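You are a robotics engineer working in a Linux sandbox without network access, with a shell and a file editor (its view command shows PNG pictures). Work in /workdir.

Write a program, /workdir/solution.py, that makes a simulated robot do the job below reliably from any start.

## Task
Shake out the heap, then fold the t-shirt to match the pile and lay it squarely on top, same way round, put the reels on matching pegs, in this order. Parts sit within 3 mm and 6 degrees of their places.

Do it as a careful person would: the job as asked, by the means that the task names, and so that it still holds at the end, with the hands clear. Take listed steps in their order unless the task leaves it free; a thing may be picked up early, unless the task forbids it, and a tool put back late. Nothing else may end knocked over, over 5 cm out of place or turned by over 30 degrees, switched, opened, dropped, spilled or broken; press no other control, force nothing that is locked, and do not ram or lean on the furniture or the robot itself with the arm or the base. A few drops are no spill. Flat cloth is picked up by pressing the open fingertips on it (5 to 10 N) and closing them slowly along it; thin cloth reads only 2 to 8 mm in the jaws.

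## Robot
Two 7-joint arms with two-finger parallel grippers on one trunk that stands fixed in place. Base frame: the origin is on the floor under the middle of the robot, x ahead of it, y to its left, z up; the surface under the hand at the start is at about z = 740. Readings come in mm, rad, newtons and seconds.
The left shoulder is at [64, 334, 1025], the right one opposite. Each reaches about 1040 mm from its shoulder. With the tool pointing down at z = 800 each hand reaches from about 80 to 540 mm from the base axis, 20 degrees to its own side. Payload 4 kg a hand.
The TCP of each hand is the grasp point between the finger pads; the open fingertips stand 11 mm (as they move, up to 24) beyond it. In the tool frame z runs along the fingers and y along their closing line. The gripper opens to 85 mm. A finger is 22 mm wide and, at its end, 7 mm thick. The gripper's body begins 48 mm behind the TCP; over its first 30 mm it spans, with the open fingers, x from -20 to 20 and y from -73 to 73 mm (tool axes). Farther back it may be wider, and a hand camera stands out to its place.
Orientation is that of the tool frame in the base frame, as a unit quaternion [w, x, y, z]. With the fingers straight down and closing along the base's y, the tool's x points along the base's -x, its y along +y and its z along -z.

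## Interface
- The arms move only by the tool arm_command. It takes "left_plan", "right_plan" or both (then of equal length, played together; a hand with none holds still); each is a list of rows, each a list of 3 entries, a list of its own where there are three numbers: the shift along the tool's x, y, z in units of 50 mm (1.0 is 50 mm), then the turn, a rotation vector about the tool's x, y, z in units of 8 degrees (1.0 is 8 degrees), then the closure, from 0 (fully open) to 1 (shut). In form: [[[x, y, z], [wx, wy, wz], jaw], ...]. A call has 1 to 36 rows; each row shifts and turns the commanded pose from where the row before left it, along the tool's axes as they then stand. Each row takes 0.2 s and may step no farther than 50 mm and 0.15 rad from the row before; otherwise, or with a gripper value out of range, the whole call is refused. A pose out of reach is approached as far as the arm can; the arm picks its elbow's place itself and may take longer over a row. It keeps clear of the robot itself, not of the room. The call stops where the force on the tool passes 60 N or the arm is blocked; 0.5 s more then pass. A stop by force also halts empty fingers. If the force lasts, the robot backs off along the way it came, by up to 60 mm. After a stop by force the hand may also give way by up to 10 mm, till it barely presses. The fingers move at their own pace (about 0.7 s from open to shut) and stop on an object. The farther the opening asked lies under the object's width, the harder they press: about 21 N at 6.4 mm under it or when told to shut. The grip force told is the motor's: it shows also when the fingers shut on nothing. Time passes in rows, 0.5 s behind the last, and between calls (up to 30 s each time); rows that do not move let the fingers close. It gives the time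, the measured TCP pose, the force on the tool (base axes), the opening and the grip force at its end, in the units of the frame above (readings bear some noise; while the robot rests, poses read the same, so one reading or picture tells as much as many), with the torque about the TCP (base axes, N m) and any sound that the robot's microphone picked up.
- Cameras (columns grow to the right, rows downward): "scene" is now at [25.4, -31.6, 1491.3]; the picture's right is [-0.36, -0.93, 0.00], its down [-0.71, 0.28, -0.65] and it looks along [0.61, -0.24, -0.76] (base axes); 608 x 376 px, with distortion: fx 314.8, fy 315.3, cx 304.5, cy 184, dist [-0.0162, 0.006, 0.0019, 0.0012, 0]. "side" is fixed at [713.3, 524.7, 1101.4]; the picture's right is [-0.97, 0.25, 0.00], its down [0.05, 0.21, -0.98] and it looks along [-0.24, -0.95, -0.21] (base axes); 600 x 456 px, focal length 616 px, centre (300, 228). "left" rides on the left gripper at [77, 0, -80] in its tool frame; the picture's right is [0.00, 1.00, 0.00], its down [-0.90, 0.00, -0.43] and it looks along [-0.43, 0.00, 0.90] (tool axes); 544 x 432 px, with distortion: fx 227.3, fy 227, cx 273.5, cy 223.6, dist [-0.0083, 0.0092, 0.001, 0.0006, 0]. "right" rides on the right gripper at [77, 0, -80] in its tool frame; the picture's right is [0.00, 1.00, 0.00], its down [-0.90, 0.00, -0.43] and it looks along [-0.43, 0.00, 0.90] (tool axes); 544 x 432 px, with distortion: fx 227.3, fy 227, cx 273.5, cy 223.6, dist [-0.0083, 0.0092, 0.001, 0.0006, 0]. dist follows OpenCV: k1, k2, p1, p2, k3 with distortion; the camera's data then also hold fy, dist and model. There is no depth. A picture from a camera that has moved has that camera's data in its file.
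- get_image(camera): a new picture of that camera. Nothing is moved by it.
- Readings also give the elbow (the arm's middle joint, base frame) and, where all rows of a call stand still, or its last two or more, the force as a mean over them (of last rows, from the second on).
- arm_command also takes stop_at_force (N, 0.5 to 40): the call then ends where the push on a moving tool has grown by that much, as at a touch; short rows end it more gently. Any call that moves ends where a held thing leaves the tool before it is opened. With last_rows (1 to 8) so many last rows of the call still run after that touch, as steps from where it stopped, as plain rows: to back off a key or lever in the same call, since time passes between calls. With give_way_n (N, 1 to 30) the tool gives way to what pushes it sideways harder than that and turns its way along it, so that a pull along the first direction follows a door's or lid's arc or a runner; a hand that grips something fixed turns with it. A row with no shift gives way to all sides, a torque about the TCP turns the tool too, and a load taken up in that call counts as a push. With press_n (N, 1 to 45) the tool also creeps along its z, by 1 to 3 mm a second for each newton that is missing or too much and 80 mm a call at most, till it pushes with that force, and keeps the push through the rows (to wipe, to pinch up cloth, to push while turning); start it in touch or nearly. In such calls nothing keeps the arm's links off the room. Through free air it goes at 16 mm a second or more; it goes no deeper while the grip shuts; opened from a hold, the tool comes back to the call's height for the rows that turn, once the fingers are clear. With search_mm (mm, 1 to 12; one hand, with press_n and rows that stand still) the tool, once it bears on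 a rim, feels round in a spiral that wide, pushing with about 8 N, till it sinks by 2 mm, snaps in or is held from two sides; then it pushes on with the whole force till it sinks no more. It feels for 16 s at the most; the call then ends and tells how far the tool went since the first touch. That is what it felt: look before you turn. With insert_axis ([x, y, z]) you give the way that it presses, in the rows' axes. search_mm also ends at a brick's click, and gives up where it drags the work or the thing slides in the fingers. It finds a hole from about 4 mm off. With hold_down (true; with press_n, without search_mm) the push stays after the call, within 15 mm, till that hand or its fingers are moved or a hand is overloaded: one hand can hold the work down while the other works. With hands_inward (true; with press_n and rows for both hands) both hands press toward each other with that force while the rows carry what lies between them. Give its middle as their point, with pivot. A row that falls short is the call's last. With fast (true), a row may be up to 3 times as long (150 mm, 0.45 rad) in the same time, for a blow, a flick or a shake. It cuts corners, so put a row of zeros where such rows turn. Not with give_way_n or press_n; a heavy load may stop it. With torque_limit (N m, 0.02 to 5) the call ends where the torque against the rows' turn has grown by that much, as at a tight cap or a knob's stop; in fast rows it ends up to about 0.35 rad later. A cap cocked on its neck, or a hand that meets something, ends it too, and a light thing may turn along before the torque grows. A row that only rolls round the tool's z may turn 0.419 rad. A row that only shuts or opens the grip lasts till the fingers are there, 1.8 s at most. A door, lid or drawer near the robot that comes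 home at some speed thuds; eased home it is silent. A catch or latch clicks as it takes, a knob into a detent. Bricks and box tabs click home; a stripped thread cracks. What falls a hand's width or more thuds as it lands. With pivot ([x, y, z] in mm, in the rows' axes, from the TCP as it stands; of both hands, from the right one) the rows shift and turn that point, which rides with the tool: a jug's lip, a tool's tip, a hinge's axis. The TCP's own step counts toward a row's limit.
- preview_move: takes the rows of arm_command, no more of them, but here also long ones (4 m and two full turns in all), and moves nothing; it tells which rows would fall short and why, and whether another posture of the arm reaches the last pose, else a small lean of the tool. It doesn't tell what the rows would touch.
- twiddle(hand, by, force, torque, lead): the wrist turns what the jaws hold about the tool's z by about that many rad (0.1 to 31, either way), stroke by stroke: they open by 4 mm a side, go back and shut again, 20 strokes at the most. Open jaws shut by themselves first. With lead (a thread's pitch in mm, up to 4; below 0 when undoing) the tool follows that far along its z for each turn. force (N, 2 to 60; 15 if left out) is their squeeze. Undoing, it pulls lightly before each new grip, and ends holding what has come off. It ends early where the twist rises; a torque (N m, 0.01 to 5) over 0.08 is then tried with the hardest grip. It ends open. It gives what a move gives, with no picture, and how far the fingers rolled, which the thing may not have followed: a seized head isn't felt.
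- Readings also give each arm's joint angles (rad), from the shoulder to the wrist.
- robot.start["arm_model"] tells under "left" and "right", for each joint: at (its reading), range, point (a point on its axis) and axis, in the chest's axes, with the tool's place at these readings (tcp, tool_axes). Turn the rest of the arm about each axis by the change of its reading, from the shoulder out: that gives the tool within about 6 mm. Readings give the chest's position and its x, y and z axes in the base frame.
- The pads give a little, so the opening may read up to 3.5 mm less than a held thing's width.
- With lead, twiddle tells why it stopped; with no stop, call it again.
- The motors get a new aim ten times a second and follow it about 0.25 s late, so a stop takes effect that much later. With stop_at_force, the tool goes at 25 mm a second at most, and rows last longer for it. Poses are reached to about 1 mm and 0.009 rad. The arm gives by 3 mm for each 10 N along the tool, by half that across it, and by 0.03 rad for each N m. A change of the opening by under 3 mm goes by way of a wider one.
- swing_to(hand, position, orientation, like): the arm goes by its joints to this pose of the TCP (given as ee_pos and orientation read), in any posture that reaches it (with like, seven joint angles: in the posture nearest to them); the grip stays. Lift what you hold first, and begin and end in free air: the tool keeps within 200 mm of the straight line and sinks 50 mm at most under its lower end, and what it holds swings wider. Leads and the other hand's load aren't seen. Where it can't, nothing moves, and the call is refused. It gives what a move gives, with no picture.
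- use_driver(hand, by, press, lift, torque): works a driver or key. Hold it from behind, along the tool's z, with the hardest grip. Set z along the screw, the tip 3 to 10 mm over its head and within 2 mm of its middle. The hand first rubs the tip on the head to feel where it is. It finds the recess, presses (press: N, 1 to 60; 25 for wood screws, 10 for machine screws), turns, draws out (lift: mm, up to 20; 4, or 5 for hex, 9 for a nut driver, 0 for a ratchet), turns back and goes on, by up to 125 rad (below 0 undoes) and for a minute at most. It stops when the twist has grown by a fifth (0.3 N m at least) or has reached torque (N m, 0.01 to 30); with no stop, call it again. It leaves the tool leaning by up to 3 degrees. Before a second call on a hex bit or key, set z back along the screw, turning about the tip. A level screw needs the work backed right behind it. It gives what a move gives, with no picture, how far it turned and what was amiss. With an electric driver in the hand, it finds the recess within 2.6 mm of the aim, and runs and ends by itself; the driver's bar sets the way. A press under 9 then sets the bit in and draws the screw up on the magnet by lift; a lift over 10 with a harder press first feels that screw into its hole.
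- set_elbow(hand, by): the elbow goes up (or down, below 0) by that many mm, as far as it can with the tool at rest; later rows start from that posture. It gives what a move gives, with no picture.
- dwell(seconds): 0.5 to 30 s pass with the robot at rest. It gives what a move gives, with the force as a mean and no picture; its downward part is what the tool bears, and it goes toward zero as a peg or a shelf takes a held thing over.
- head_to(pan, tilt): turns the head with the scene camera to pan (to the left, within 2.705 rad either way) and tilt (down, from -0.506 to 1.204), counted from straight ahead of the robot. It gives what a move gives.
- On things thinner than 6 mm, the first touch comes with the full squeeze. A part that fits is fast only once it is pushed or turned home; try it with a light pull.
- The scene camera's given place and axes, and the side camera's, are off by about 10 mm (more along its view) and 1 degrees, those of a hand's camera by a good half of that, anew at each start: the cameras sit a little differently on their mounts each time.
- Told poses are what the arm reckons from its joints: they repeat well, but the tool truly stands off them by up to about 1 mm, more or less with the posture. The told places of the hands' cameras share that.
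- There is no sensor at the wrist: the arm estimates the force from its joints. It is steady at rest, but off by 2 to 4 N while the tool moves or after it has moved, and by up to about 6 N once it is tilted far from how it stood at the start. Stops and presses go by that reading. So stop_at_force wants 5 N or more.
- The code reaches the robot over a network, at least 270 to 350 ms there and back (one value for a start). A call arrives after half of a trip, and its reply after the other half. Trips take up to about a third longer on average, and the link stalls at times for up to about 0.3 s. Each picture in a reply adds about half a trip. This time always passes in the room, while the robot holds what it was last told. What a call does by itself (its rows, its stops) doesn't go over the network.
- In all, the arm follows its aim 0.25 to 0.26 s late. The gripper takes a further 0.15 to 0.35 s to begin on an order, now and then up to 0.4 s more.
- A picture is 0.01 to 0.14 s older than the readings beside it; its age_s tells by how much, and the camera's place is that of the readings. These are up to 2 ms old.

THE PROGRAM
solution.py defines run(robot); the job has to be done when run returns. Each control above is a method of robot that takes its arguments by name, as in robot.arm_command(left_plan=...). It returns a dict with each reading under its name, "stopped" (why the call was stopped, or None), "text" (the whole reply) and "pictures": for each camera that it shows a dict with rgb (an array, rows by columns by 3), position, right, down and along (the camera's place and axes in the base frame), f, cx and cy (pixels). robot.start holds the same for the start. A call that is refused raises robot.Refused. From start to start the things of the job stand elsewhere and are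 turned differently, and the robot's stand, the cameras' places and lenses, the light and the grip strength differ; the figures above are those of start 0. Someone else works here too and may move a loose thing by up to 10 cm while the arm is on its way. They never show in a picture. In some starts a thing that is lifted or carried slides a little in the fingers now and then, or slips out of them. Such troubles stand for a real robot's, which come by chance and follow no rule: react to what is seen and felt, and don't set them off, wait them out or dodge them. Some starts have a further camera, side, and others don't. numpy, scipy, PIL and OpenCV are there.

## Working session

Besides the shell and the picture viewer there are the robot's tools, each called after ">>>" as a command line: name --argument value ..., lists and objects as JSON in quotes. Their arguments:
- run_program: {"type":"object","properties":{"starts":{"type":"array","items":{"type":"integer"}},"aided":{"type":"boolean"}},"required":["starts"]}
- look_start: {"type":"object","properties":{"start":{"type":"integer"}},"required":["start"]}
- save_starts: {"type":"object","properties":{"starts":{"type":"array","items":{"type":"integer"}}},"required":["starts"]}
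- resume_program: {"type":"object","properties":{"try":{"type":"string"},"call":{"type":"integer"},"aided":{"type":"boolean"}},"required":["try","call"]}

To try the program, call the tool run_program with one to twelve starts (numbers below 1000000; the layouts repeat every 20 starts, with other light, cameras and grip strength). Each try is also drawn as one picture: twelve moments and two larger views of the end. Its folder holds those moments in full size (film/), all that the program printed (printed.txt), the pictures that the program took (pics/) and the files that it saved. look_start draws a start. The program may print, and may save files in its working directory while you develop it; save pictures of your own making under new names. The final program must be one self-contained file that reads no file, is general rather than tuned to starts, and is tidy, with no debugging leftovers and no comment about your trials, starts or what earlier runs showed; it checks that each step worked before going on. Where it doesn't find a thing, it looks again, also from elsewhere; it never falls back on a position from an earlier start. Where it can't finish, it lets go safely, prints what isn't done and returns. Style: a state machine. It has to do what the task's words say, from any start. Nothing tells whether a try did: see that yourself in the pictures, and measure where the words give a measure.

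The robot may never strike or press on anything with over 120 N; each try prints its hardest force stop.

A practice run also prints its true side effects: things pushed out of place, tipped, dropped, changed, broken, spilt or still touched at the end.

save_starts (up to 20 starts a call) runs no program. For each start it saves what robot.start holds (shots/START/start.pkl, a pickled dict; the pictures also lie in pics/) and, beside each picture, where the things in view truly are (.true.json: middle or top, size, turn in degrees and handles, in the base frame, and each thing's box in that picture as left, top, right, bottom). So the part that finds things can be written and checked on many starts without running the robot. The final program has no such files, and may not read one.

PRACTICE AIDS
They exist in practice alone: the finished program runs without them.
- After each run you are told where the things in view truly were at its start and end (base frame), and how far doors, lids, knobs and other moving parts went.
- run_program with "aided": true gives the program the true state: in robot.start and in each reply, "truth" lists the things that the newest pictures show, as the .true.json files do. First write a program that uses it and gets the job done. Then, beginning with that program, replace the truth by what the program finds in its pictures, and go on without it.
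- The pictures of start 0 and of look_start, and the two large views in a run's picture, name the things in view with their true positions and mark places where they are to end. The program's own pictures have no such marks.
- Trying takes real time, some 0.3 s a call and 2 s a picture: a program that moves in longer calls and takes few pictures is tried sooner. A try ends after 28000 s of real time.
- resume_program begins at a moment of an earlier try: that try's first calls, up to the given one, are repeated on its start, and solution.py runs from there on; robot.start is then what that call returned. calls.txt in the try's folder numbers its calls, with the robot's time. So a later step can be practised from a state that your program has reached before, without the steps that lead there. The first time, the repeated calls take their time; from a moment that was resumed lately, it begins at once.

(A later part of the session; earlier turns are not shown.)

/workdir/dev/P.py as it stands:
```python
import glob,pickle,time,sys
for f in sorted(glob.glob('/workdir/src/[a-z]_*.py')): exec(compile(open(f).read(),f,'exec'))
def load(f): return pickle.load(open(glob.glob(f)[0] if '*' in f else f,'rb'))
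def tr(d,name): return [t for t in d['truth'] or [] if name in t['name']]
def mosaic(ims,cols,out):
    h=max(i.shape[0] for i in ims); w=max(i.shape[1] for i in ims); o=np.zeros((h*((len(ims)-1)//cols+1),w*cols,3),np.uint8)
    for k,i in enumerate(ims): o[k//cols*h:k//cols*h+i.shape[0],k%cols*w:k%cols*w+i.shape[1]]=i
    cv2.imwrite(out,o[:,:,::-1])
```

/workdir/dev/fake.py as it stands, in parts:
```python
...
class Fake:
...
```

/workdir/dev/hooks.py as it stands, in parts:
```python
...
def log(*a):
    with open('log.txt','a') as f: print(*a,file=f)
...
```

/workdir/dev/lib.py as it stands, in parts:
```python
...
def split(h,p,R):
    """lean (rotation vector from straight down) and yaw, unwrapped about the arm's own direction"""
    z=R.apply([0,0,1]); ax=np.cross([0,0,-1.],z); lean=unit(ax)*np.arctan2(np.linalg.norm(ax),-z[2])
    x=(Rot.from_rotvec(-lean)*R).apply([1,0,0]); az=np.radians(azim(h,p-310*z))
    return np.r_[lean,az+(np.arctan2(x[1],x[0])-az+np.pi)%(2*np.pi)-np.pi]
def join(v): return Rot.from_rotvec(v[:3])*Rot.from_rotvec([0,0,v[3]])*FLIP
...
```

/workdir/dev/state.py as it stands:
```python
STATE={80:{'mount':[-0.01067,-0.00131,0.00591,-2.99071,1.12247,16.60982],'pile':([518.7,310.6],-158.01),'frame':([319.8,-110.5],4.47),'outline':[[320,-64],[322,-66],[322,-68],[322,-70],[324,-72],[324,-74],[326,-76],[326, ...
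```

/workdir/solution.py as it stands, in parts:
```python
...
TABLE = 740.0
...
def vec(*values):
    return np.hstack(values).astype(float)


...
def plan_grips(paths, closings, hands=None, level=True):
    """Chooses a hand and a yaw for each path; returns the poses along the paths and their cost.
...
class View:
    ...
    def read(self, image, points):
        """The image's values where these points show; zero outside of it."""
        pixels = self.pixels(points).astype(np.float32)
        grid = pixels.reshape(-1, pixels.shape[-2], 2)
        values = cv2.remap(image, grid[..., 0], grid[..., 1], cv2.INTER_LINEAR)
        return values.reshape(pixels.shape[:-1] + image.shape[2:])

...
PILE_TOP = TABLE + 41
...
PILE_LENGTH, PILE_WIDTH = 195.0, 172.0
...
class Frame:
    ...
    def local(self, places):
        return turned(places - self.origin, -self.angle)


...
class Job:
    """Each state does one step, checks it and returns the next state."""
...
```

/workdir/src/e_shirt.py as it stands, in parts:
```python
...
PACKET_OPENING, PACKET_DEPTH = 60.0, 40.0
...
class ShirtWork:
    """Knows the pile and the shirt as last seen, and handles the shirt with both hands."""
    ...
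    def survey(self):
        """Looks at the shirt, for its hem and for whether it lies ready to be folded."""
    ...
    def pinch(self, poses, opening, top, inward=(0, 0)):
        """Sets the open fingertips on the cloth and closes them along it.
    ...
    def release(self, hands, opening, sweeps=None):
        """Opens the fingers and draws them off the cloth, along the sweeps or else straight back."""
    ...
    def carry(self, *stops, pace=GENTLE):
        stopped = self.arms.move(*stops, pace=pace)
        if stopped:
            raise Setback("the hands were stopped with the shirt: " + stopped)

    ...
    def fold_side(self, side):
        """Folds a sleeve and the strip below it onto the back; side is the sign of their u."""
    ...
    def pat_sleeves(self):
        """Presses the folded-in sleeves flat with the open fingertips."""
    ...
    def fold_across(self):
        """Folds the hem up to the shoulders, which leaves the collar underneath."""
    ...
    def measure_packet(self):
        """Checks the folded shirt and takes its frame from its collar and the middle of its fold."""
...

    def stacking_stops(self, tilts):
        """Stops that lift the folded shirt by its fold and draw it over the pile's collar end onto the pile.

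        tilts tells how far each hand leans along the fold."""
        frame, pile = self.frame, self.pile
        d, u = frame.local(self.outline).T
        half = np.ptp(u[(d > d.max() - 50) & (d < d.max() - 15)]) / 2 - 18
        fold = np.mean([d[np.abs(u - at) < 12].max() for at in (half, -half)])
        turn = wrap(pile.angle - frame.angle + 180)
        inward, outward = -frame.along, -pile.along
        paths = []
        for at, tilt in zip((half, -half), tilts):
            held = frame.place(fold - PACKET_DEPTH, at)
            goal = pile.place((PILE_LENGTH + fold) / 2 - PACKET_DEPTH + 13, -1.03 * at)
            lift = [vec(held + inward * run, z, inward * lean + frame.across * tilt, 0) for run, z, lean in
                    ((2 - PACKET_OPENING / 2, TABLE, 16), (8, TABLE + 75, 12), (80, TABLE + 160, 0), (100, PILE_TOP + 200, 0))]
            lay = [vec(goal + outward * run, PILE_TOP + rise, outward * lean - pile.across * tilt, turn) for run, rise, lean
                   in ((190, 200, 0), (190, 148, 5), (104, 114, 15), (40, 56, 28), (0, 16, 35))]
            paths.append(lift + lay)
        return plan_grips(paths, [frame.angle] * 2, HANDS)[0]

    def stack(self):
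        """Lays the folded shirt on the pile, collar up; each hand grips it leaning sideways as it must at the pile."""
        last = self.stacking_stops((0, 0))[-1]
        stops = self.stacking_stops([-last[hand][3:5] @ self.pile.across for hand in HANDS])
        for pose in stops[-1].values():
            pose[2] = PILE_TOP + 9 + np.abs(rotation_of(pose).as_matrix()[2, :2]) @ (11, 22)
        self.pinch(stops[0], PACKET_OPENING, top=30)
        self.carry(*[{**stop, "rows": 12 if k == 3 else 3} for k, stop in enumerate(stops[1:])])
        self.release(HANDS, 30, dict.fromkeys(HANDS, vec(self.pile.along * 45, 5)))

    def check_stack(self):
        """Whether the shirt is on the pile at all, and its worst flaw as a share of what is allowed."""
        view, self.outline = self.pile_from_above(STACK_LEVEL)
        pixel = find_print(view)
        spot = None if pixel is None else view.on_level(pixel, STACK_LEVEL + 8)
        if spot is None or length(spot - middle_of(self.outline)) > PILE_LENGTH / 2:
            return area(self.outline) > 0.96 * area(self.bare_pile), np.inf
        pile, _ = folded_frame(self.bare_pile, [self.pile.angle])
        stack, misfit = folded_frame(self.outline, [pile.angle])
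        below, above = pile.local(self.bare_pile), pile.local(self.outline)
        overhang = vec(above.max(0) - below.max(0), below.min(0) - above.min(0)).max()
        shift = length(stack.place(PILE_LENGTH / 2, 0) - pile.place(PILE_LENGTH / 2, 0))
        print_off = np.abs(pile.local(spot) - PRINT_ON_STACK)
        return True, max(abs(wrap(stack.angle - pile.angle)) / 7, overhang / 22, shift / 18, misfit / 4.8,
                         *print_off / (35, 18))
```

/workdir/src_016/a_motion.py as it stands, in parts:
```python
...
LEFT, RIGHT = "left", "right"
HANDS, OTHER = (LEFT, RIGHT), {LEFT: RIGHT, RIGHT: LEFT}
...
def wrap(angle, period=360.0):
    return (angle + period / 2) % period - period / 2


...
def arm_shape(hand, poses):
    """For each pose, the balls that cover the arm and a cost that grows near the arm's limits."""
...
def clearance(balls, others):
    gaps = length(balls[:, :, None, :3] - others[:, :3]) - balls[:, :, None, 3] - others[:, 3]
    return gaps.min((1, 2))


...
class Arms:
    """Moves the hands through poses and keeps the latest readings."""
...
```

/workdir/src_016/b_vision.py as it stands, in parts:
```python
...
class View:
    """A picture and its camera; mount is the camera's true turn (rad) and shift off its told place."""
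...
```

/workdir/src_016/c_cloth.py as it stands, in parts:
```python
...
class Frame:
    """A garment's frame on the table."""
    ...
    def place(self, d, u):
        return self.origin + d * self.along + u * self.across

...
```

```bash
cd /workdir/dev; cat > tmp.py <<'EOF'
from P import *
from state import STATE
T=eval(sys.argv[1])
for k,s in STATE.items():
    w=ShirtWork(None,None); w.pile=Frame(*s['pile']); w.frame=Frame(*s['frame']); w.outline=np.array(s['outline'],float)
    t=time.time(); a=w.stacking_stops(T); b=w.stacking_stops([-a[-1][h][3:5]@w.pile.across for h in HANDS])
    gap=lambda x:clearance(arm_shape(LEFT,x[LEFT][None])[0],arm_shape(RIGHT,x[RIGHT][None])[0][0])[0]
    f=lambda st:' '.join(h[0]+':'+','.join(str(int(round(x[h][3:5]@(w.frame.across if i<4 else -w.pile.across)))) for i,x in enumerate(st) if i in(0,3,5,7,8))+f" f{-st[-1][h][3:5]@w.pile.along:.0f} y{st[0][h][5]:.0f}" for h in HANDS)+f" g{gap(st[0]):.0f},{gap(st[-1]):.0f}"
    print(k,w.pile.place(97,0).round(),round(wrap(w.pile.angle-180)),f(a),' => ',f(b))
EOF
python tmp.py "(-8,12)"
```

```text
80 [429. 274.] 22 l:-8,-7,-8,2,14 f3 y94 r:12,10,18,12,12 f35 y-86 g55,39  =>  l:-4,1,7,4,14 f3 y94 r:12,19,18,12,12 f35 y-86 g42,39
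81 [439. 274.] 3 l:-13,-8,-8,-9,-14 f2 y92 r:12,12,12,24,27 f6 y-88 g49,104  =>  l:-14,-14,-14,-9,-14 f2 y92 r:27,36,27,27,37 f24 y92 g42,79
83 [494. 261.] -7 l:-23,-16,-13,-15,-22 f17 y96 r:12,10,13,13,13 f25 y96 g57,62  =>  l:-22,-22,-22,-22,-29 f22 y96 r:13,10,13,13,13 f25 y96 g57,78
84 [437. 281.] 1 l:-24,-24,-24,-18,-21 f3 y92 r:14,12,12,18,18 f22 y92 g39,50  =>  l:-21,-24,-21,-25,-28 f4 y92 r:18,12,18,18,18 f22 y92 g38,64
85 [645. 299.] 28 l:-8,-8,5,-8,-13 f25 y93 r:12,12,10,12,12 f35 y-87 g39,60  =>  l:-13,-13,4,-13,-13 f25 y93 r:12,12,10,12,12 f35 y-87 g55,60
86 [424. 273.] 17 l:-8,-8,-8,-6,7 f-2 y92 r:12,9,19,11,11 f26 y-88 g43,33  =>  l:-13,-6,0,-6,7 f-2 y92 r:11,9,19,11,11 f26 y-88 g55,33
87 [440. 266.] -30 l:-24,-21,-20,-18,-21 f18 y92 r:12,12,13,11,13 f5 y92 g43,48  =>  l:-21,-21,-21,-21,-21 f18 y92 r:13,12,13,7,13 f5 y92 g39,48
88 [668. 366.] -15 l:-24,-24,-9,-8,-3 f36 y-88 r:14,12,50,36,44 f-4 y-88 g42,64  =>  l:-13,-3,8,-4,-2 f21 y92 r:32,44,50,44,44 f35 y92 g57,57
90 [442. 284.] 3 l:-25,-20,-13,-19,-14 f2 y88 r:12,12,20,12,17 f22 y88 g54,49  =>  l:-14,-20,-14,-19,-21 f2 y88 r:24,12,20,17,17 f22 y88 g48,66
91 [558. 327.] -19 l:-24,-21,-12,-18,-9 f11 y92 r:12,12,28,18,23 f28 y92 g40,33  =>  l:-9,-12,-12,-13,-9 f11 y92 r:32,28,28,23,23 f28 y92 g41,33
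94 [571. 339.] 25 l:-8,-7,-1,-12,-2 f21 y97 r:12,13,12,12,12 f35 y-83 g43,34  =>  l:-11,-7,-1,-9,-2 f21 y97 r:12,13,12,12,12 f35 y-83 g54,34
60 [428. 275.] 22 l:-8,-8,-8,-6,8 f0 y93 r:14,12,13,12,11 f34 y-87 g44,42  =>  l:-13,-7,-4,-6,8 f0 y93 r:11,12,13,11,11 f34 y-87 g48,42
62 [547. 289.] -3 l:-24,-20,-8,-21,-17 f22 y90 r:12,12,25,11,14 f33 y90 g49,37  =>  l:-17,-20,-14,-21,-17 f22 y90 r:14,12,25,14,14 f35 y90 g33,38
63 [496. 262.] -8 l:-24,-8,-14,-15,-22 f17 y90 r:12,18,13,13,13 f25 y90 g58,59  =>  l:-22,-18,-22,-22,-28 f22 y90 r:13,7,13,13,13 f25 y90 g55,75
64 [436. 279.] 1 l:-24,-21,-21,-18,-14 f2 y91 r:12,12,12,18,18 f22 y91 g40,39  =>  l:-24,-20,-21,-25,-21 f3 y91 r:18,18,18,18,18 f22 y91 g52,55
66 [424. 273.] 18 l:-8,-8,-8,-6,6 f-4 y91 r:12,12,19,10,10 f26 y-89 g42,38  =>  l:-13,-5,0,-6,6 f-4 y91 r:10,12,19,10,10 f26 y-89 g52,38
67 [441. 267.] -30 l:-23,-21,-20,-18,-22 f18 y95 r:12,10,13,11,13 f5 y95 g43,50  =>  l:-22,-22,-22,-22,-22 f18 y95 r:13,19,13,7,13 f5 y95 g41,50
69 [557. 350.] 25 l:-8,-8,4,-9,-15 f15 y91 r:12,12,11,12,12 f35 y-89 g45,81  =>  l:-15,-15,-1,-20,-15 f15 y91 r:12,12,11,12,12 f35 y-89 g66,81
70 [442. 282.] 4 l:-12,-8,-8,-10,-14 f1 y94 r:12,13,20,23,20 f5 y-86 g49,85  =>  l:-23,-20,-16,-19,-21 f2 y94 r:20,19,20,20,16 f23 y94 g55,54
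73 [522. 341.] 16 l:-8,-8,-8,-6,-8 f11 y88 r:12,12,25,12,12 f35 y-92 g42,65  =>  l:-8,-8,-8,-6,-8 f11 y88 r:12,12,25,12,12 f35 y-92 g43,65
76 [659. 330.] 33 l:-8,-8,15,-6,-8 f35 y93 r:12,12,8,12,12 f35 y-87 g43,44  =>  l:-8,-8,15,-6,-8 f35 y93 r:12,12,8,12,12 f35 y-87 g43,44
79 [610. 389.] -8 l:-23,-20,16,-15,-6 f4 y93 r:12,12,48,17,20 f39 y93 g47,49  =>  l:-13,-12,-4,-6,5 f36 y-87 r:20,19,48,36,40 f-0 y-87 g40,44
```

```bash
cd /workdir; python - <<'EOF'
p='/workdir/src/e_shirt.py'; s=open(p).read()
a=s.index("    def stacking_stops("); b=s.index("    def check_stack")
s=s[:a]+'''    def stack(self):
        """Lifts the folded shirt by its fold and draws it, collar up, over the pile's collar end onto the pile."""
        frame, pile = self.frame, self.pile
        d, u = frame.local(self.outline).T
        half = np.ptp(u[(d > d.max() - 50) & (d < d.max() - 15)]) / 2 - 18
        fold = np.mean([d[np.abs(u - at) < 12].max() for at in (half, -half)])
        turn = wrap(pile.angle - frame.angle + 180)
        inward, outward = -frame.along, -pile.along
        paths = []
        for at, apart in ((half, -8), (-half, 12)):
            held = frame.place(fold - PACKET_DEPTH, at)
            goal = pile.place((PILE_LENGTH + fold) / 2 - PACKET_DEPTH + 14, -1.03 * at)
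            lift = [vec(held + inward * run, z, inward * lean + frame.across * apart, 0) for run, z, lean in
                    ((2 - PACKET_OPENING / 2, TABLE, 16), (8, TABLE + 75, 12), (80, TABLE + 160, 0), (100, PILE_TOP + 200, 0))]
            lay = [vec(goal + outward * run, PILE_TOP + rise, outward * lean - pile.across * apart, turn)
                   for run, rise, lean in ((190, 200, 0), (190, 148, 5), (104, 114, 15), (40, 56, 28), (0, 23, 35))]
            paths.append(lift + lay)
        stops, _ = plan_grips(paths, [frame.angle] * 2, HANDS)
        for pose in stops[-1].values():
            # A hand that cannot lean so far pulls the cloth a little farther, and may end a little lower.
            pose[:3] += (1 - pose[3:5] @ outward / 35) * vec(4 * outward, -2)
        self.pinch(stops[0], PACKET_OPENING, top=30)
        self.carry(*[{**stop, "rows": 12 if k == 3 else 3} for k, stop in enumerate(stops[1:])])
        self.release(HANDS, 30, dict.fromkeys(HANDS, vec(pile.along * 45, 5)))

'''+s[b:]
open(p,'w').write(s)
EOF
cat > dev/exp18.py <<'EOF'
_ss=Job.survey_shirt
def survey_shirt(j):
    if time.time()-SPY.t0>2500 or j.stackings: log('TIMEUP'); return None
    return _ss(j)
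Job.survey_shirt=survey_shirt
Job.take_off_pile=Job.find_pegs=lambda j:None
EOF
sed -i "s/log('REELS'.*/log('ENDED',j.done,j.shakes,j.setbacks)/" dev/exp15.py
cat src/[a-z]_*.py dev/hooks.py dev/exp15.py dev/exp18.py > solution.py; cat dev/fake.py | head -30; python -c "
import ast;ast.parse(open('solution.py').read())"
```

```text
# kinematic stand-in for catching slips of the pen before a real run
import pickle,numpy as np,copy
from scipy.spatial.transform import Rotation as Rot
class Fake:
    class Refused(Exception): pass
    def __init__(s,truths,pic):
        s.start=pickle.load(open('/workdir/shots/12/start.pkl','rb')); s.r=dict(s.start); s.truths=truths; s.pic=pic; s.start['truth']=truths(0); s.k=0
    def arm_command(s,**k):
        r=dict(s.r); r['stopped']=None; r['text']=''
        for h in('left','right'):
            if h+'_plan' in k:
                p=np.array(r[h+'_ee_pos'],float); q=r[h+'_orientation']; R=Rot.from_quat([*q[1:],q[0]]); m=3 if k.get('fast') else 1
                assert len(k[h+'_plan'])<=36
                for sh,t,j in k[h+'_plan']:
                    assert np.linalg.norm(sh)<=m and np.linalg.norm(t)*8<=np.degrees(0.15*m),(sh,t)
                    p=p+R.apply(np.array(sh)*50); R=R*Rot.from_rotvec(np.radians(np.array(t)*8))
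                q=R.as_quat(); r[h+'_ee_pos']=p.tolist(); r[h+'_orientation']=[q[3],*q[:3]]; r[h+'_grip_width']=max(3,85*(1-j)); n=len(k[h+'_plan'])
        r['clock']=round(r['clock']+0.2*n+0.9,1); r['truth']=s.truths(s.k); s.r=r; return r
    def swing_to(s,hand,position,orientation,like=None):
        s.r=dict(s.r); s.r[hand+'_ee_pos']=position; s.r[hand+'_orientation']=orientation; return s.r
    def head_to(s,**k): return s.r
    def get_image(s,camera): s.k+=1; return dict(s.r,pictures={camera:s.pic},truth=s.truths(s.k))
```

```bash
cd /workdir/dev; cat > tmp.py <<'EOF'
from P import *
from fake import Fake
from state import STATE
dd='../runs/016_start84'; fs=sorted(glob.glob(dd+'/p[0-9]*.pkl')); 
class E:
    def __init__(s): s.q=[View(load(f)['pic'],load(dd+'/mount.pkl')) for f in fs[14:19]]
    def look(s,*a,**k): return s.q.pop(0)
print([f.split('/')[-1] for f in fs[14:19]])
r=Fake(lambda k:None,None); a=Arms(r); w=ShirtWork(a,E()); w.pile=Frame(*STATE[84]['pile']); w.lane=-79; w.expected=vec(500,-80)
oc=r.arm_command
def ac(**k):
    x=oc(**k); print('  ',[np.round(x[h+'_ee_pos']).tolist() for h in HANDS],x['left_grip_width'],len(k.get('left_plan',k.get('right_plan')))); return x
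r.arm_command=ac
w.survey(); w.fold_side(1); w.fold_side(-1); r.arm_command=oc; w.pat_sleeves(); w.fold_across(); w.measure_packet(); print(w.frame.origin,w.frame.angle); r.arm_command=ac; w.stack()
EOF
python tmp.py
```

```text
['p15_right_hang_by_hem.pkl', 'p16_right_fold_side.pkl', 'p17_right_fold_side.pkl', 'p18_right_pat_sleeves.pkl', 'p19_right_measure_packet.pkl']
   [[412.0, 100.0, 786.0], [674.0, 56.0, 786.0]] 38.0 4
   [[412.0, 100.0, 758.0], [674.0, 56.0, 786.0]] 38.0 3
   [[412.0, 100.0, 758.0], [674.0, 56.0, 758.0]] 38.0 3
   [[412.0, 83.0, 759.0], [674.0, 39.0, 759.0]] 3 6
   [[410.0, -79.0, 778.0], [676.0, -43.0, 778.0]] 3 10
   [[410.0, -79.0, 778.0], [676.0, -43.0, 778.0]] 26.000000000000004 1
   [[406.0, -94.0, 925.0], [673.0, -67.0, 920.0]] 26.000000000000004 7
   [[414.0, -246.0, 786.0], [684.0, -198.0, 786.0]] 38.0 4
   [[414.0, -246.0, 758.0], [684.0, -198.0, 786.0]] 38.0 3
   [[414.0, -246.0, 758.0], [684.0, -198.0, 758.0]] 38.0 3
   [[413.0, -229.0, 759.0], [684.0, -181.0, 759.0]] 3 6
   [[410.0, -74.0, 782.0], [679.0, -106.0, 783.0]] 3 10
   [[410.0, -74.0, 782.0], [679.0, -106.0, 783.0]] 26.000000000000004 1
   [[409.0, -54.0, 926.0], [673.0, -91.0, 930.0]] 26.000000000000004 6
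[329.91359944 -82.47489577] 0.1222015426083658
   [[516.0, -16.0, 794.0], [516.0, -147.0, 795.0]] 60.00000000000001 4
   [[516.0, -16.0, 765.0], [516.0, -147.0, 795.0]] 60.00000000000001 3
   [[516.0, -16.0, 765.0], [516.0, -147.0, 765.0]] 60.00000000000001 3
   [[516.0, -16.0, 758.0], [516.0, -147.0, 758.0]] 3 6
   [[368.0, 347.0, 826.0], [370.0, 206.0, 824.0]] 3 33
   [[368.0, 347.0, 826.0], [370.0, 206.0, 824.0]] 30.000000000000007 1
   [[329.0, 348.0, 945.0], [327.0, 202.0, 942.0]] 30.000000000000007 6
```

>>> run_program --starts '[100,101,102,103,104,105,106,107,108,110,111,116]' --aided true

```text
start 100: the program ran to its end; ended at 555 s after 193 calls; force stops 0; side effects: none; picture: runs/018_start100/film.png
truly, at the start (base frame, mm): mended teal t-shirt middle [557.0, -112.0, 773.0], its own corners (two of the hem, then the upper outer ends) [[459.0, -138.0, 742.0], [550.0, -150.0, 742.0], [630.0, -179.0, 743.0], [516.0, -44.0, 744.0]], the middle of its top edge [659.0, -78.0, 749.0], 22% lying open; blue darning wool reel middle [502.0, -425.0, 758.0], turned -102.0 degrees; green darning wool reel middle [568.0, -550.0, 758.0], turned -92.0 degrees; orange darning wool reel middle [568.0, -418.0, 758.0], turned -93.0 degrees; purple darning wool reel middle [633.0, -548.0, 758.0], turned -72.0 degrees; red darning wool reel middle [646.0, -410.0, 758.0], turned -92.0 degrees; yellow darning wool reel middle [625.0, -487.0, 758.0], turned -106.0 degrees
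truly, at the end (base frame, mm): mended teal t-shirt middle [421.0, 277.0, 794.0], its own corners (two of the hem, then the upper outer ends) [[469.0, 358.0, 790.0], [512.0, 262.0, 790.0], [440.0, 273.0, 785.0], [435.0, 352.0, 802.0]], the middle of its top edge [517.0, 313.0, 781.0], 28% lying open; blue darning wool reel middle [502.0, -425.0, 758.0], turned -102.0 degrees; green darning wool reel middle [568.0, -550.0, 758.0], turned -92.0 degrees; orange darning wool reel middle [568.0, -418.0, 758.0], turned -93.0 degrees; purple darning wool reel middle [633.0, -548.0, 758.0], turned -72.0 degrees; red darning wool reel middle [646.0, -410.0, 758.0], turned -92.0 degrees; yellow darning wool reel middle [625.0, -487.0, 758.0], turned -106.0 degrees; black pressure disc middle [485.0, 565.0, 747.0], turned -90.0 degrees; green punch barrel middle [515.0, 670.0, 810.0], turned -90.0 degrees; orange grip ring middle [568.0, 562.0, 750.0], turned -90.0 degrees; folded teal t-shirt middle [426.0, 275.0, 770.0], turned -67.0 degrees; folded teal t-shirt middle [428.0, 286.0, 750.0], turned -70.0 degrees; dark green screw cap middle [620.0, 630.0, 762.0], turned -90.0 degrees; clear guard tube middle [485.0, 775.0, 757.0], turned -90.0 degrees
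Not done: putting the reels on their pegs

start 101: the program ran to its end; ended at 470 s after 164 calls; force stops 0; side effects: none; picture: runs/018_start101/film.png
truly, at the start (base frame, mm): mended teal t-shirt middle [563.0, -128.0, 773.0], its own corners (two of the hem, then the upper outer ends) [[661.0, -102.0, 742.0], [570.0, -90.0, 742.0], [490.0, -61.0, 743.0], [604.0, -196.0, 744.0]], the middle of its top edge [461.0, -162.0, 749.0], 22% lying open; blue darning wool reel middle [424.0, -401.0, 758.0], turned -63.0 degrees; green darning wool reel middle [495.0, -528.0, 758.0], turned -101.0 degrees; orange darning wool reel middle [495.0, -420.0, 758.0], turned -69.0 degrees; purple darning wool reel middle [686.0, -569.0, 758.0], turned -106.0 degrees; red darning wool reel middle [559.0, -434.0, 758.0], turned -112.0 degrees; yellow darning wool reel middle [638.0, -421.0, 758.0], turned -108.0 degrees; folded teal t-shirt middle [437.0, 274.0, 770.0], turned -86.0 degrees
truly, at the end (base frame, mm): mended teal t-shirt middle [432.0, 275.0, 794.0], its own corners (two of the hem, then the upper outer ends) [[502.0, 338.0, 789.0], [503.0, 237.0, 792.0], [456.0, 235.0, 790.0], [492.0, 324.0, 794.0]], the middle of its top edge [538.0, 280.0, 779.0], 28% lying open; blue darning wool reel middle [424.0, -401.0, 758.0], turned -63.0 degrees; green darning wool reel middle [495.0, -528.0, 758.0], turned -101.0 degrees; orange darning wool reel middle [495.0, -420.0, 758.0], turned -69.0 degrees; purple darning wool reel middle [686.0, -569.0, 758.0], turned -106.0 degrees; red darning wool reel middle [559.0, -434.0, 758.0], turned -112.0 degrees; yellow darning wool reel middle [638.0, -421.0, 758.0], turned -108.0 degrees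; black pressure disc middle [485.0, 565.0, 747.0], turned -90.0 degrees; green punch barrel middle [515.0, 670.0, 810.0], turned -90.0 degrees; orange grip ring middle [568.0, 562.0, 750.0], turned -90.0 degrees; folded teal t-shirt middle [437.0, 274.0, 770.0], turned -86.0 degrees; folded teal t-shirt middle [443.0, 280.0, 750.0], turned -89.0 degrees; dark green screw cap middle [620.0, 630.0, 762.0], turned -90.0 degrees; clear guard tube middle [485.0, 775.0, 757.0], turned -90.0 degrees
Not done: laying it squarely on the pile, putting the reels on their pegs

start 102: the program ran to its end; ended at 461 s after 164 calls; force stops 0; side effects: none; picture: runs/018_start102/film.png
truly, at the start (base frame, mm): mended teal t-shirt middle [563.0, -127.0, 773.0], its own corners (two of the hem, then the upper outer ends) [[661.0, -102.0, 742.0], [570.0, -90.0, 742.0], [490.0, -60.0, 743.0], [604.0, -196.0, 744.0]], the middle of its top edge [461.0, -161.0, 749.0], 22% lying open; blue darning wool reel middle [505.0, -396.0, 758.0], turned -80.0 degrees; green darning wool reel middle [512.0, -489.0, 758.0], turned -51.0 degrees; orange darning wool reel middle [569.0, -403.0, 758.0], turned -104.0 degrees; purple darning wool reel middle [656.0, -566.0, 758.0], turned -67.0 degrees; red darning wool reel middle [633.0, -426.0, 758.0], turned -87.0 degrees; yellow darning wool reel middle [724.0, -553.0, 758.0], turned -88.0 degrees
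truly, at the end (base frame, mm): mended teal t-shirt middle [535.0, 293.0, 793.0], its own corners (two of the hem, then the upper outer ends) [[610.0, 344.0, 785.0], [607.0, 214.0, 786.0], [554.0, 237.0, 789.0], [553.0, 337.0, 790.0]], the middle of its top edge [645.0, 295.0, 782.0], 30% lying open; blue darning wool reel middle [505.0, -396.0, 758.0], turned -80.0 degrees; green darning wool reel middle [512.0, -489.0, 758.0], turned -51.0 degrees; orange darning wool reel middle [569.0, -403.0, 758.0], turned -104.0 degrees; purple darning wool reel middle [656.0, -566.0, 758.0], turned -67.0 degrees; red darning wool reel middle [633.0, -426.0, 758.0], turned -87.0 degrees; yellow darning wool reel middle [724.0, -553.0, 758.0], turned -88.0 degrees; black pressure disc middle [485.0, 565.0, 747.0], turned -90.0 degrees; green punch barrel middle [515.0, 670.0, 810.0], turned -90.0 degrees; orange grip ring middle [568.0, 562.0, 750.0], turned -90.0 degrees; folded teal t-shirt middle [545.0, 290.0, 770.0], turned -93.0 degrees; folded teal t-shirt middle [551.0, 295.0, 750.0], turned -96.0 degrees; dark green screw cap middle [620.0, 630.0, 762.0], turned -90.0 degrees; clear guard tube middle [485.0, 775.0, 757.0], turned -90.0 degrees
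Not done: putting the reels on their pegs

start 103: the program ran to its end; ended at 805 s after 281 calls; force stops 0; side effects: none; picture: runs/018_start103/film.png
truly, at the start (base frame, mm): mended teal t-shirt middle [557.0, -112.0, 773.0], its own corners (two of the hem, then the upper outer ends) [[459.0, -138.0, 742.0], [550.0, -150.0, 742.0], [630.0, -179.0, 743.0], [516.0, -44.0, 744.0]], the middle of its top edge [659.0, -78.0, 749.0], 22% lying open; blue darning wool reel middle [470.0, -415.0, 758.0], turned -122.0 degrees; green darning wool reel middle [522.0, -476.0, 758.0], turned -91.0 degrees; orange darning wool reel middle [540.0, -415.0, 758.0], turned -123.0 degrees; purple darning wool reel middle [663.0, -536.0, 758.0], turned -98.0 degrees; red darning wool reel middle [620.0, -413.0, 758.0], turned -96.0 degrees; yellow darning wool reel middle [736.0, -554.0, 758.0], turned -70.0 degrees; folded teal t-shirt middle [496.0, 261.0, 770.0], turned -97.0 degrees; folded teal t-shirt middle [501.0, 265.0, 750.0], turned -100.0 degrees
truly, at the end (base frame, mm): mended teal t-shirt middle [489.0, 263.0, 793.0], its own corners (two of the hem, then the upper outer ends) [[574.0, 311.0, 793.0], [550.0, 166.0, 784.0], [548.0, 251.0, 791.0], [541.0, 252.0, 797.0]], the middle of its top edge [591.0, 252.0, 782.0], 32% lying open; blue darning wool reel middle [470.0, -415.0, 758.0], turned -122.0 degrees; green darning wool reel middle [522.0, -476.0, 758.0], turned -91.0 degrees; orange darning wool reel middle [540.0, -415.0, 758.0], turned -123.0 degrees; purple darning wool reel middle [663.0, -536.0, 758.0], turned -98.0 degrees; red darning wool reel middle [620.0, -413.0, 758.0], turned -96.0 degrees; yellow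 darning wool reel middle [736.0, -554.0, 758.0], turned -70.0 degrees; black pressure disc middle [485.0, 565.0, 747.0], turned -90.0 degrees; green punch barrel middle [515.0, 670.0, 810.0], turned -90.0 degrees; orange grip ring middle [568.0, 562.0, 750.0], turned -90.0 degrees; folded teal t-shirt middle [496.0, 261.0, 770.0], turned -97.0 degrees; folded teal t-shirt middle [501.0, 265.0, 750.0], turned -100.0 degrees; dark green screw cap middle [620.0, 630.0, 762.0], turned -90.0 degrees; clear guard tube middle [485.0, 775.0, 757.0], turned -90.0 degrees
Not done: putting the reels on their pegs

start 104: the program ran to its end; ended at 615 s after 210 calls; force stops 0; side effects: none; picture: runs/018_start104/film.png
truly, at the start (base frame, mm): mended teal t-shirt middle [557.0, -112.0, 773.0], its own corners (two of the hem, then the upper outer ends) [[459.0, -138.0, 742.0], [550.0, -150.0, 742.0], [630.0, -179.0, 743.0], [516.0, -44.0, 744.0]], the middle of its top edge [659.0, -78.0, 749.0], 22% lying open; blue darning wool reel middle [435.0, -399.0, 758.0], turned -110.0 degrees; green darning wool reel middle [541.0, -550.0, 758.0], turned -61.0 degrees; orange darning wool reel middle [542.0, -403.0, 758.0], turned -71.0 degrees; purple darning wool reel middle [635.0, -544.0, 758.0], turned -111.0 degrees; red darning wool reel middle [630.0, -415.0, 758.0], turned -103.0 degrees; yellow darning wool reel middle [588.0, -480.0, 758.0], turned -77.0 degrees
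truly, at the end (base frame, mm): mended teal t-shirt middle [426.0, 279.0, 793.0], its own corners (two of the hem, then the upper outer ends) [[507.0, 323.0, 790.0], [497.0, 233.0, 789.0], [455.0, 239.0, 790.0], [457.0, 254.0, 799.0]], the middle of its top edge [531.0, 288.0, 782.0], 29% lying open; blue darning wool reel middle [435.0, -399.0, 758.0], turned -110.0 degrees; green darning wool reel middle [541.0, -550.0, 758.0], turned -61.0 degrees; orange darning wool reel middle [542.0, -403.0, 758.0], turned -71.0 degrees; purple darning wool reel middle [635.0, -544.0, 758.0], turned -111.0 degrees; red darning wool reel middle [630.0, -415.0, 758.0], turned -103.0 degrees; yellow darning wool reel middle [588.0, -480.0, 758.0], turned -77.0 degrees; black pressure disc middle [485.0, 565.0, 747.0], turned -90.0 degrees; green punch barrel middle [515.0, 670.0, 810.0], turned -90.0 degrees; orange grip ring middle [568.0, 562.0, 750.0], turned -90.0 degrees; folded teal t-shirt middle [436.0, 281.0, 770.0], turned -88.0 degrees; folded teal t-shirt middle [442.0, 286.0, 750.0], turned -91.0 degrees; dark green screw cap middle [620.0, 630.0, 762.0], turned -90.0 degrees; clear guard tube middle [485.0, 775.0, 757.0], turned -90.0 degrees
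Not done: putting the reels on their pegs

start 105: the program ran to its end; ended at 552 s after 199 calls; force stops 0; side effects: none; picture: runs/018_start105/film.png
truly, at the start (base frame, mm): mended teal t-shirt middle [563.0, -128.0, 773.0], its own corners (two of the hem, then the upper outer ends) [[661.0, -102.0, 742.0], [570.0, -90.0, 742.0], [490.0, -61.0, 743.0], [604.0, -196.0, 744.0]], the middle of its top edge [461.0, -162.0, 749.0], 22% lying open; blue darning wool reel middle [465.0, -398.0, 758.0], turned -69.0 degrees; green darning wool reel middle [581.0, -541.0, 758.0], turned -63.0 degrees; orange darning wool reel middle [586.0, -430.0, 758.0], turned -92.0 degrees; purple darning wool reel middle [682.0, -566.0, 758.0], turned -113.0 degrees; red darning wool reel middle [641.0, -408.0, 758.0], turned -80.0 degrees; yellow darning wool reel middle [532.0, -436.0, 758.0], turned -102.0 degrees
truly, at the end (base frame, mm): mended teal t-shirt middle [631.0, 296.0, 794.0], its own corners (two of the hem, then the upper outer ends) [[674.0, 396.0, 791.0], [727.0, 285.0, 789.0], [675.0, 251.0, 791.0], [634.0, 312.0, 789.0]], the middle of its top edge [717.0, 351.0, 782.0], 29% lying open; blue darning wool reel middle [465.0, -398.0, 758.0], turned -69.0 degrees; green darning wool reel middle [581.0, -541.0, 758.0], turned -63.0 degrees; orange darning wool reel middle [586.0, -430.0, 758.0], turned -92.0 degrees; purple darning wool reel middle [682.0, -566.0, 758.0], turned -113.0 degrees; red darning wool reel middle [641.0, -408.0, 758.0], turned -80.0 degrees; yellow darning wool reel middle [532.0, -436.0, 758.0], turned -102.0 degrees; black pressure disc middle [485.0, 565.0, 747.0], turned -90.0 degrees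; green punch barrel middle [515.0, 670.0, 810.0], turned -90.0 degrees; orange grip ring middle [568.0, 562.0, 750.0], turned -90.0 degrees; dark green screw cap middle [620.0, 630.0, 762.0], turned -90.0 degrees; folded teal t-shirt middle [644.0, 299.0, 770.0], turned -61.0 degrees; folded teal t-shirt middle [645.0, 306.0, 750.0], turned -64.0 degrees; clear guard tube middle [485.0, 775.0, 757.0], turned -90.0 degrees; yellow topped needle middle [582.0, 775.0, 787.0], turned 0.0 degrees
Not done: putting the reels on their pegs

start 106: the program ran to its end; ended at 469 s after 164 calls; force stops 0; side effects: none; picture: runs/018_start106/film.png
truly, at the start (base frame, mm): mended teal t-shirt middle [563.0, -128.0, 773.0], its own corners (two of the hem, then the upper outer ends) [[661.0, -102.0, 742.0], [570.0, -90.0, 742.0], [490.0, -61.0, 743.0], [604.0, -196.0, 744.0]], the middle of its top edge [461.0, -162.0, 749.0], 22% lying open; blue darning wool reel middle [440.0, -404.0, 758.0], turned -66.0 degrees; green darning wool reel middle [575.0, -545.0, 758.0], turned -113.0 degrees; orange darning wool reel middle [502.0, -404.0, 758.0], turned -103.0 degrees; purple darning wool reel middle [482.0, -475.0, 758.0], turned -124.0 degrees; red darning wool reel middle [587.0, -408.0, 758.0], turned -84.0 degrees; yellow darning wool reel middle [643.0, -520.0, 758.0], turned -84.0 degrees
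truly, at the end (base frame, mm): mended teal t-shirt middle [412.0, 272.0, 793.0], its own corners (two of the hem, then the upper outer ends) [[474.0, 338.0, 789.0], [496.0, 241.0, 789.0], [443.0, 228.0, 790.0], [425.0, 275.0, 786.0]], the middle of its top edge [517.0, 303.0, 782.0], 30% lying open; blue darning wool reel middle [440.0, -404.0, 758.0], turned -66.0 degrees; green darning wool reel middle [575.0, -545.0, 758.0], turned -113.0 degrees; orange darning wool reel middle [502.0, -404.0, 758.0], turned -103.0 degrees; purple darning wool reel middle [482.0, -475.0, 758.0], turned -124.0 degrees; red darning wool reel middle [587.0, -408.0, 758.0], turned -84.0 degrees; yellow darning wool reel middle [643.0, -520.0, 758.0], turned -84.0 degrees; black pressure disc middle [485.0, 565.0, 747.0], turned -90.0 degrees; green punch barrel middle [515.0, 670.0, 810.0], turned -90.0 degrees; orange grip ring middle [568.0, 562.0, 750.0], turned -90.0 degrees; folded teal t-shirt middle [423.0, 273.0, 770.0], turned -72.0 degrees; folded teal t-shirt middle [426.0, 284.0, 750.0], turned -74.0 degrees; dark green screw cap middle [620.0, 630.0, 762.0], turned -90.0 degrees; clear guard tube middle [485.0, 775.0, 757.0], turned -90.0 degrees
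Not done: putting the reels on their pegs

start 107: the program ran to its end; ended at 462 s after 164 calls; force stops 0; side effects: none; picture: runs/018_start107/film.png
truly, at the start (base frame, mm): mended teal t-shirt middle [563.0, -127.0, 773.0], its own corners (two of the hem, then the upper outer ends) [[661.0, -102.0, 742.0], [570.0, -90.0, 742.0], [490.0, -60.0, 743.0], [604.0, -196.0, 744.0]], the middle of its top edge [461.0, -161.0, 749.0], 22% lying open; blue darning wool reel middle [495.0, -404.0, 758.0], turned -85.0 degrees; green darning wool reel middle [542.0, -533.0, 758.0], turned -97.0 degrees; orange darning wool reel middle [570.0, -417.0, 758.0], turned -95.0 degrees; purple darning wool reel middle [666.0, -541.0, 758.0], turned -105.0 degrees; red darning wool reel middle [649.0, -427.0, 758.0], turned -93.0 degrees; yellow darning wool reel middle [601.0, -512.0, 758.0], turned -112.0 degrees
truly, at the end (base frame, mm): mended teal t-shirt middle [433.0, 272.0, 794.0], its own corners (two of the hem, then the upper outer ends) [[521.0, 274.0, 790.0], [476.0, 186.0, 788.0], [432.0, 230.0, 791.0], [489.0, 299.0, 800.0]], the middle of its top edge [522.0, 225.0, 782.0], 28% lying open; blue darning wool reel middle [495.0, -404.0, 758.0], turned -85.0 degrees; green darning wool reel middle [542.0, -533.0, 758.0], turned -97.0 degrees; orange darning wool reel middle [570.0, -417.0, 758.0], turned -95.0 degrees; purple darning wool reel middle [666.0, -541.0, 758.0], turned -105.0 degrees; red darning wool reel middle [649.0, -427.0, 758.0], turned -93.0 degrees; yellow darning wool reel middle [601.0, -512.0, 758.0], turned -112.0 degrees; black pressure disc middle [485.0, 565.0, 747.0], turned -90.0 degrees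; green punch barrel middle [515.0, 670.0, 810.0], turned -90.0 degrees; orange grip ring middle [568.0, 562.0, 750.0], turned -90.0 degrees; folded teal t-shirt middle [441.0, 268.0, 770.0], turned -120.0 degrees; folded teal t-shirt middle [443.0, 272.0, 750.0], turned -122.0 degrees; dark green screw cap middle [620.0, 630.0, 762.0], turned -90.0 degrees; clear guard tube middle [485.0, 775.0, 757.0], turned -90.0 degrees
Not done: putting the reels on their pegs

start 108: the program ran to its end; ended at 491 s after 168 calls; force stops 0; side effects: none; picture: runs/018_start108/film.png
truly, at the start (base frame, mm): mended teal t-shirt middle [563.0, -128.0, 773.0], its own corners (two of the hem, then the upper outer ends) [[661.0, -102.0, 742.0], [570.0, -90.0, 742.0], [490.0, -61.0, 743.0], [604.0, -196.0, 744.0]], the middle of its top edge [461.0, -162.0, 749.0], 22% lying open; blue darning wool reel middle [460.0, -423.0, 758.0], turned -73.0 degrees; green darning wool reel middle [516.0, -399.0, 758.0], turned -95.0 degrees; orange darning wool reel middle [578.0, -407.0, 758.0], turned -92.0 degrees; purple darning wool reel middle [564.0, -532.0, 758.0], turned -123.0 degrees; red darning wool reel middle [639.0, -405.0, 758.0], turned -104.0 degrees; yellow darning wool reel middle [760.0, -544.0, 758.0], turned -85.0 degrees
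truly, at the end (base frame, mm): mended teal t-shirt middle [663.0, 374.0, 795.0], its own corners (two of the hem, then the upper outer ends) [[742.0, 424.0, 787.0], [715.0, 286.0, 792.0], [682.0, 320.0, 788.0], [682.0, 425.0, 791.0]], the middle of its top edge [766.0, 346.0, 780.0], 30% lying open; blue darning wool reel middle [460.0, -423.0, 758.0], turned -73.0 degrees; green darning wool reel middle [516.0, -399.0, 758.0], turned -95.0 degrees; orange darning wool reel middle [578.0, -407.0, 758.0], turned -92.0 degrees; purple darning wool reel middle [564.0, -532.0, 758.0], turned -123.0 degrees; red darning wool reel middle [639.0, -405.0, 758.0], turned -104.0 degrees; yellow darning wool reel middle [760.0, -544.0, 758.0], turned -85.0 degrees; black pressure disc middle [485.0, 565.0, 747.0], turned -90.0 degrees; green punch barrel middle [515.0, 670.0, 810.0], turned -90.0 degrees; orange grip ring middle [568.0, 562.0, 750.0], turned -90.0 degrees; dark green screw cap middle [620.0, 630.0, 762.0], turned -90.0 degrees; folded teal t-shirt middle [667.0, 368.0, 770.0], turned -105.0 degrees; folded teal t-shirt middle [671.0, 371.0, 750.0], turned -107.0 degrees; clear guard tube middle [485.0, 775.0, 757.0], turned -90.0 degrees; yellow topped needle middle [582.0, 775.0, 787.0], turned 0.0 degrees
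Not done: putting the reels on their pegs

start 110: the program ran to its end; ended at 556 s after 194 calls; force stops 0; side effects: none; picture: runs/018_start110/film.png
truly, at the start (base frame, mm): mended teal t-shirt middle [557.0, -112.0, 773.0], its own corners (two of the hem, then the upper outer ends) [[459.0, -138.0, 742.0], [550.0, -150.0, 742.0], [630.0, -179.0, 743.0], [516.0, -44.0, 744.0]], the middle of its top edge [659.0, -78.0, 749.0], 22% lying open; blue darning wool reel middle [502.0, -425.0, 758.0], turned -65.0 degrees; green darning wool reel middle [510.0, -515.0, 758.0], turned -91.0 degrees; orange darning wool reel middle [583.0, -423.0, 758.0], turned -100.0 degrees; purple darning wool reel middle [613.0, -542.0, 758.0], turned -89.0 degrees; red darning wool reel middle [636.0, -418.0, 758.0], turned -90.0 degrees; yellow darning wool reel middle [608.0, -488.0, 758.0], turned -84.0 degrees
truly, at the end (base frame, mm): mended teal t-shirt middle [428.0, 287.0, 794.0], its own corners (two of the hem, then the upper outer ends) [[493.0, 338.0, 790.0], [513.0, 258.0, 787.0], [446.0, 242.0, 791.0], [469.0, 338.0, 794.0]], the middle of its top edge [537.0, 296.0, 782.0], 29% lying open; blue darning wool reel middle [502.0, -425.0, 758.0], turned -65.0 degrees; green darning wool reel middle [510.0, -515.0, 758.0], turned -91.0 degrees; orange darning wool reel middle [583.0, -423.0, 758.0], turned -100.0 degrees; purple darning wool reel middle [613.0, -542.0, 758.0], turned -89.0 degrees; red darning wool reel middle [636.0, -418.0, 758.0], turned -90.0 degrees; yellow darning wool reel middle [608.0, -488.0, 758.0], turned -84.0 degrees; black pressure disc middle [485.0, 565.0, 747.0], turned -90.0 degrees; green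 punch barrel middle [515.0, 670.0, 810.0], turned -90.0 degrees; orange grip ring middle [568.0, 562.0, 750.0], turned -90.0 degrees; folded teal t-shirt middle [441.0, 283.0, 770.0], turned -85.0 degrees; folded teal t-shirt middle [447.0, 290.0, 750.0], turned -88.0 degrees; dark green screw cap middle [620.0, 630.0, 762.0], turned -90.0 degrees; clear guard tube middle [485.0, 775.0, 757.0], turned -90.0 degrees
Setback: the hands were stopped with the shirt: stopped in row 7 (left hand): the held thing left the tool; the commanded pose is now the measured one
Not done: laying it squarely on the pile, putting the reels on their pegs

start 111: the program ran to its end; ended at 524 s after 181 calls; force stops 0; side effects: none; picture: runs/018_start111/film.png
truly, at the start (base frame, mm): mended teal t-shirt middle [557.0, -112.0, 773.0], its own corners (two of the hem, then the upper outer ends) [[459.0, -138.0, 742.0], [550.0, -150.0, 742.0], [630.0, -179.0, 743.0], [516.0, -44.0, 744.0]], the middle of its top edge [659.0, -78.0, 749.0], 22% lying open; blue darning wool reel middle [440.0, -406.0, 758.0], turned -105.0 degrees; green darning wool reel middle [510.0, -530.0, 758.0], turned -108.0 degrees; orange darning wool reel middle [536.0, -396.0, 758.0], turned -101.0 degrees; purple darning wool reel middle [562.0, -472.0, 758.0], turned -85.0 degrees; red darning wool reel middle [645.0, -401.0, 758.0], turned -103.0 degrees; yellow darning wool reel middle [657.0, -530.0, 758.0], turned -98.0 degrees
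truly, at the end (base frame, mm): mended teal t-shirt middle [548.0, 337.0, 795.0], its own corners (two of the hem, then the upper outer ends) [[641.0, 364.0, 790.0], [597.0, 257.0, 788.0], [602.0, 329.0, 791.0], [553.0, 348.0, 786.0]], the middle of its top edge [645.0, 304.0, 782.0], 30% lying open; blue darning wool reel middle [440.0, -406.0, 758.0], turned -105.0 degrees; green darning wool reel middle [510.0, -530.0, 758.0], turned -108.0 degrees; orange darning wool reel middle [536.0, -396.0, 758.0], turned -101.0 degrees; purple darning wool reel middle [562.0, -472.0, 758.0], turned -85.0 degrees; red darning wool reel middle [645.0, -401.0, 758.0], turned -103.0 degrees; yellow darning wool reel middle [657.0, -530.0, 758.0], turned -98.0 degrees; black pressure disc middle [485.0, 565.0, 747.0], turned -90.0 degrees; green punch barrel middle [515.0, 670.0, 810.0], turned -90.0 degrees; folded teal t-shirt middle [556.0, 329.0, 770.0], turned -110.0 degrees; orange grip ring middle [568.0, 562.0, 750.0], turned -90.0 degrees; folded teal t-shirt middle [559.0, 332.0, 750.0], turned -112.0 degrees; dark green screw cap middle [620.0, 630.0, 762.0], turned -90.0 degrees; clear guard tube middle [485.0, 775.0, 757.0], turned -90.0 degrees
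Not done: putting the reels on their pegs

start 116: the program ran to its end; ended at 488 s after 165 calls; force stops 0; side effects: none; picture: runs/018_start116/film.png
truly, at the start (base frame, mm): mended teal t-shirt middle [557.0, -112.0, 773.0], its own corners (two of the hem, then the upper outer ends) [[459.0, -138.0, 742.0], [550.0, -150.0, 742.0], [630.0, -179.0, 743.0], [516.0, -44.0, 744.0]], the middle of its top edge [659.0, -78.0, 749.0], 22% lying open; blue darning wool reel middle [485.0, -427.0, 758.0], turned -82.0 degrees; green darning wool reel middle [615.0, -539.0, 758.0], turned -91.0 degrees; orange darning wool reel middle [550.0, -430.0, 758.0], turned -100.0 degrees; purple darning wool reel middle [524.0, -512.0, 758.0], turned -95.0 degrees; red darning wool reel middle [606.0, -418.0, 758.0], turned -96.0 degrees; yellow darning wool reel middle [644.0, -489.0, 758.0], turned -91.0 degrees
truly, at the end (base frame, mm): mended teal t-shirt middle [647.0, 327.0, 794.0], its own corners (two of the hem, then the upper outer ends) [[685.0, 424.0, 792.0], [742.0, 328.0, 786.0], [671.0, 279.0, 793.0], [661.0, 394.0, 795.0]], the middle of its top edge [737.0, 377.0, 782.0], 28% lying open; blue darning wool reel middle [485.0, -427.0, 758.0], turned -82.0 degrees; green darning wool reel middle [615.0, -539.0, 758.0], turned -91.0 degrees; orange darning wool reel middle [550.0, -430.0, 758.0], turned -100.0 degrees; purple darning wool reel middle [524.0, -512.0, 758.0], turned -95.0 degrees; red darning wool reel middle [606.0, -418.0, 758.0], turned -96.0 degrees; yellow darning wool reel middle [644.0, -489.0, 758.0], turned -91.0 degrees; black pressure disc middle [485.0, 565.0, 747.0], turned -90.0 degrees; green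 punch barrel middle [515.0, 670.0, 810.0], turned -90.0 degrees; orange grip ring middle [568.0, 562.0, 750.0], turned -90.0 degrees; dark green screw cap middle [620.0, 630.0, 762.0], turned -90.0 degrees; folded teal t-shirt middle [660.0, 330.0, 770.0], turned -56.0 degrees; folded teal t-shirt middle [660.0, 335.0, 750.0], turned -59.0 degrees; clear guard tube middle [485.0, 775.0, 757.0], turned -90.0 degrees
Not done: putting the reels on their pegs
```

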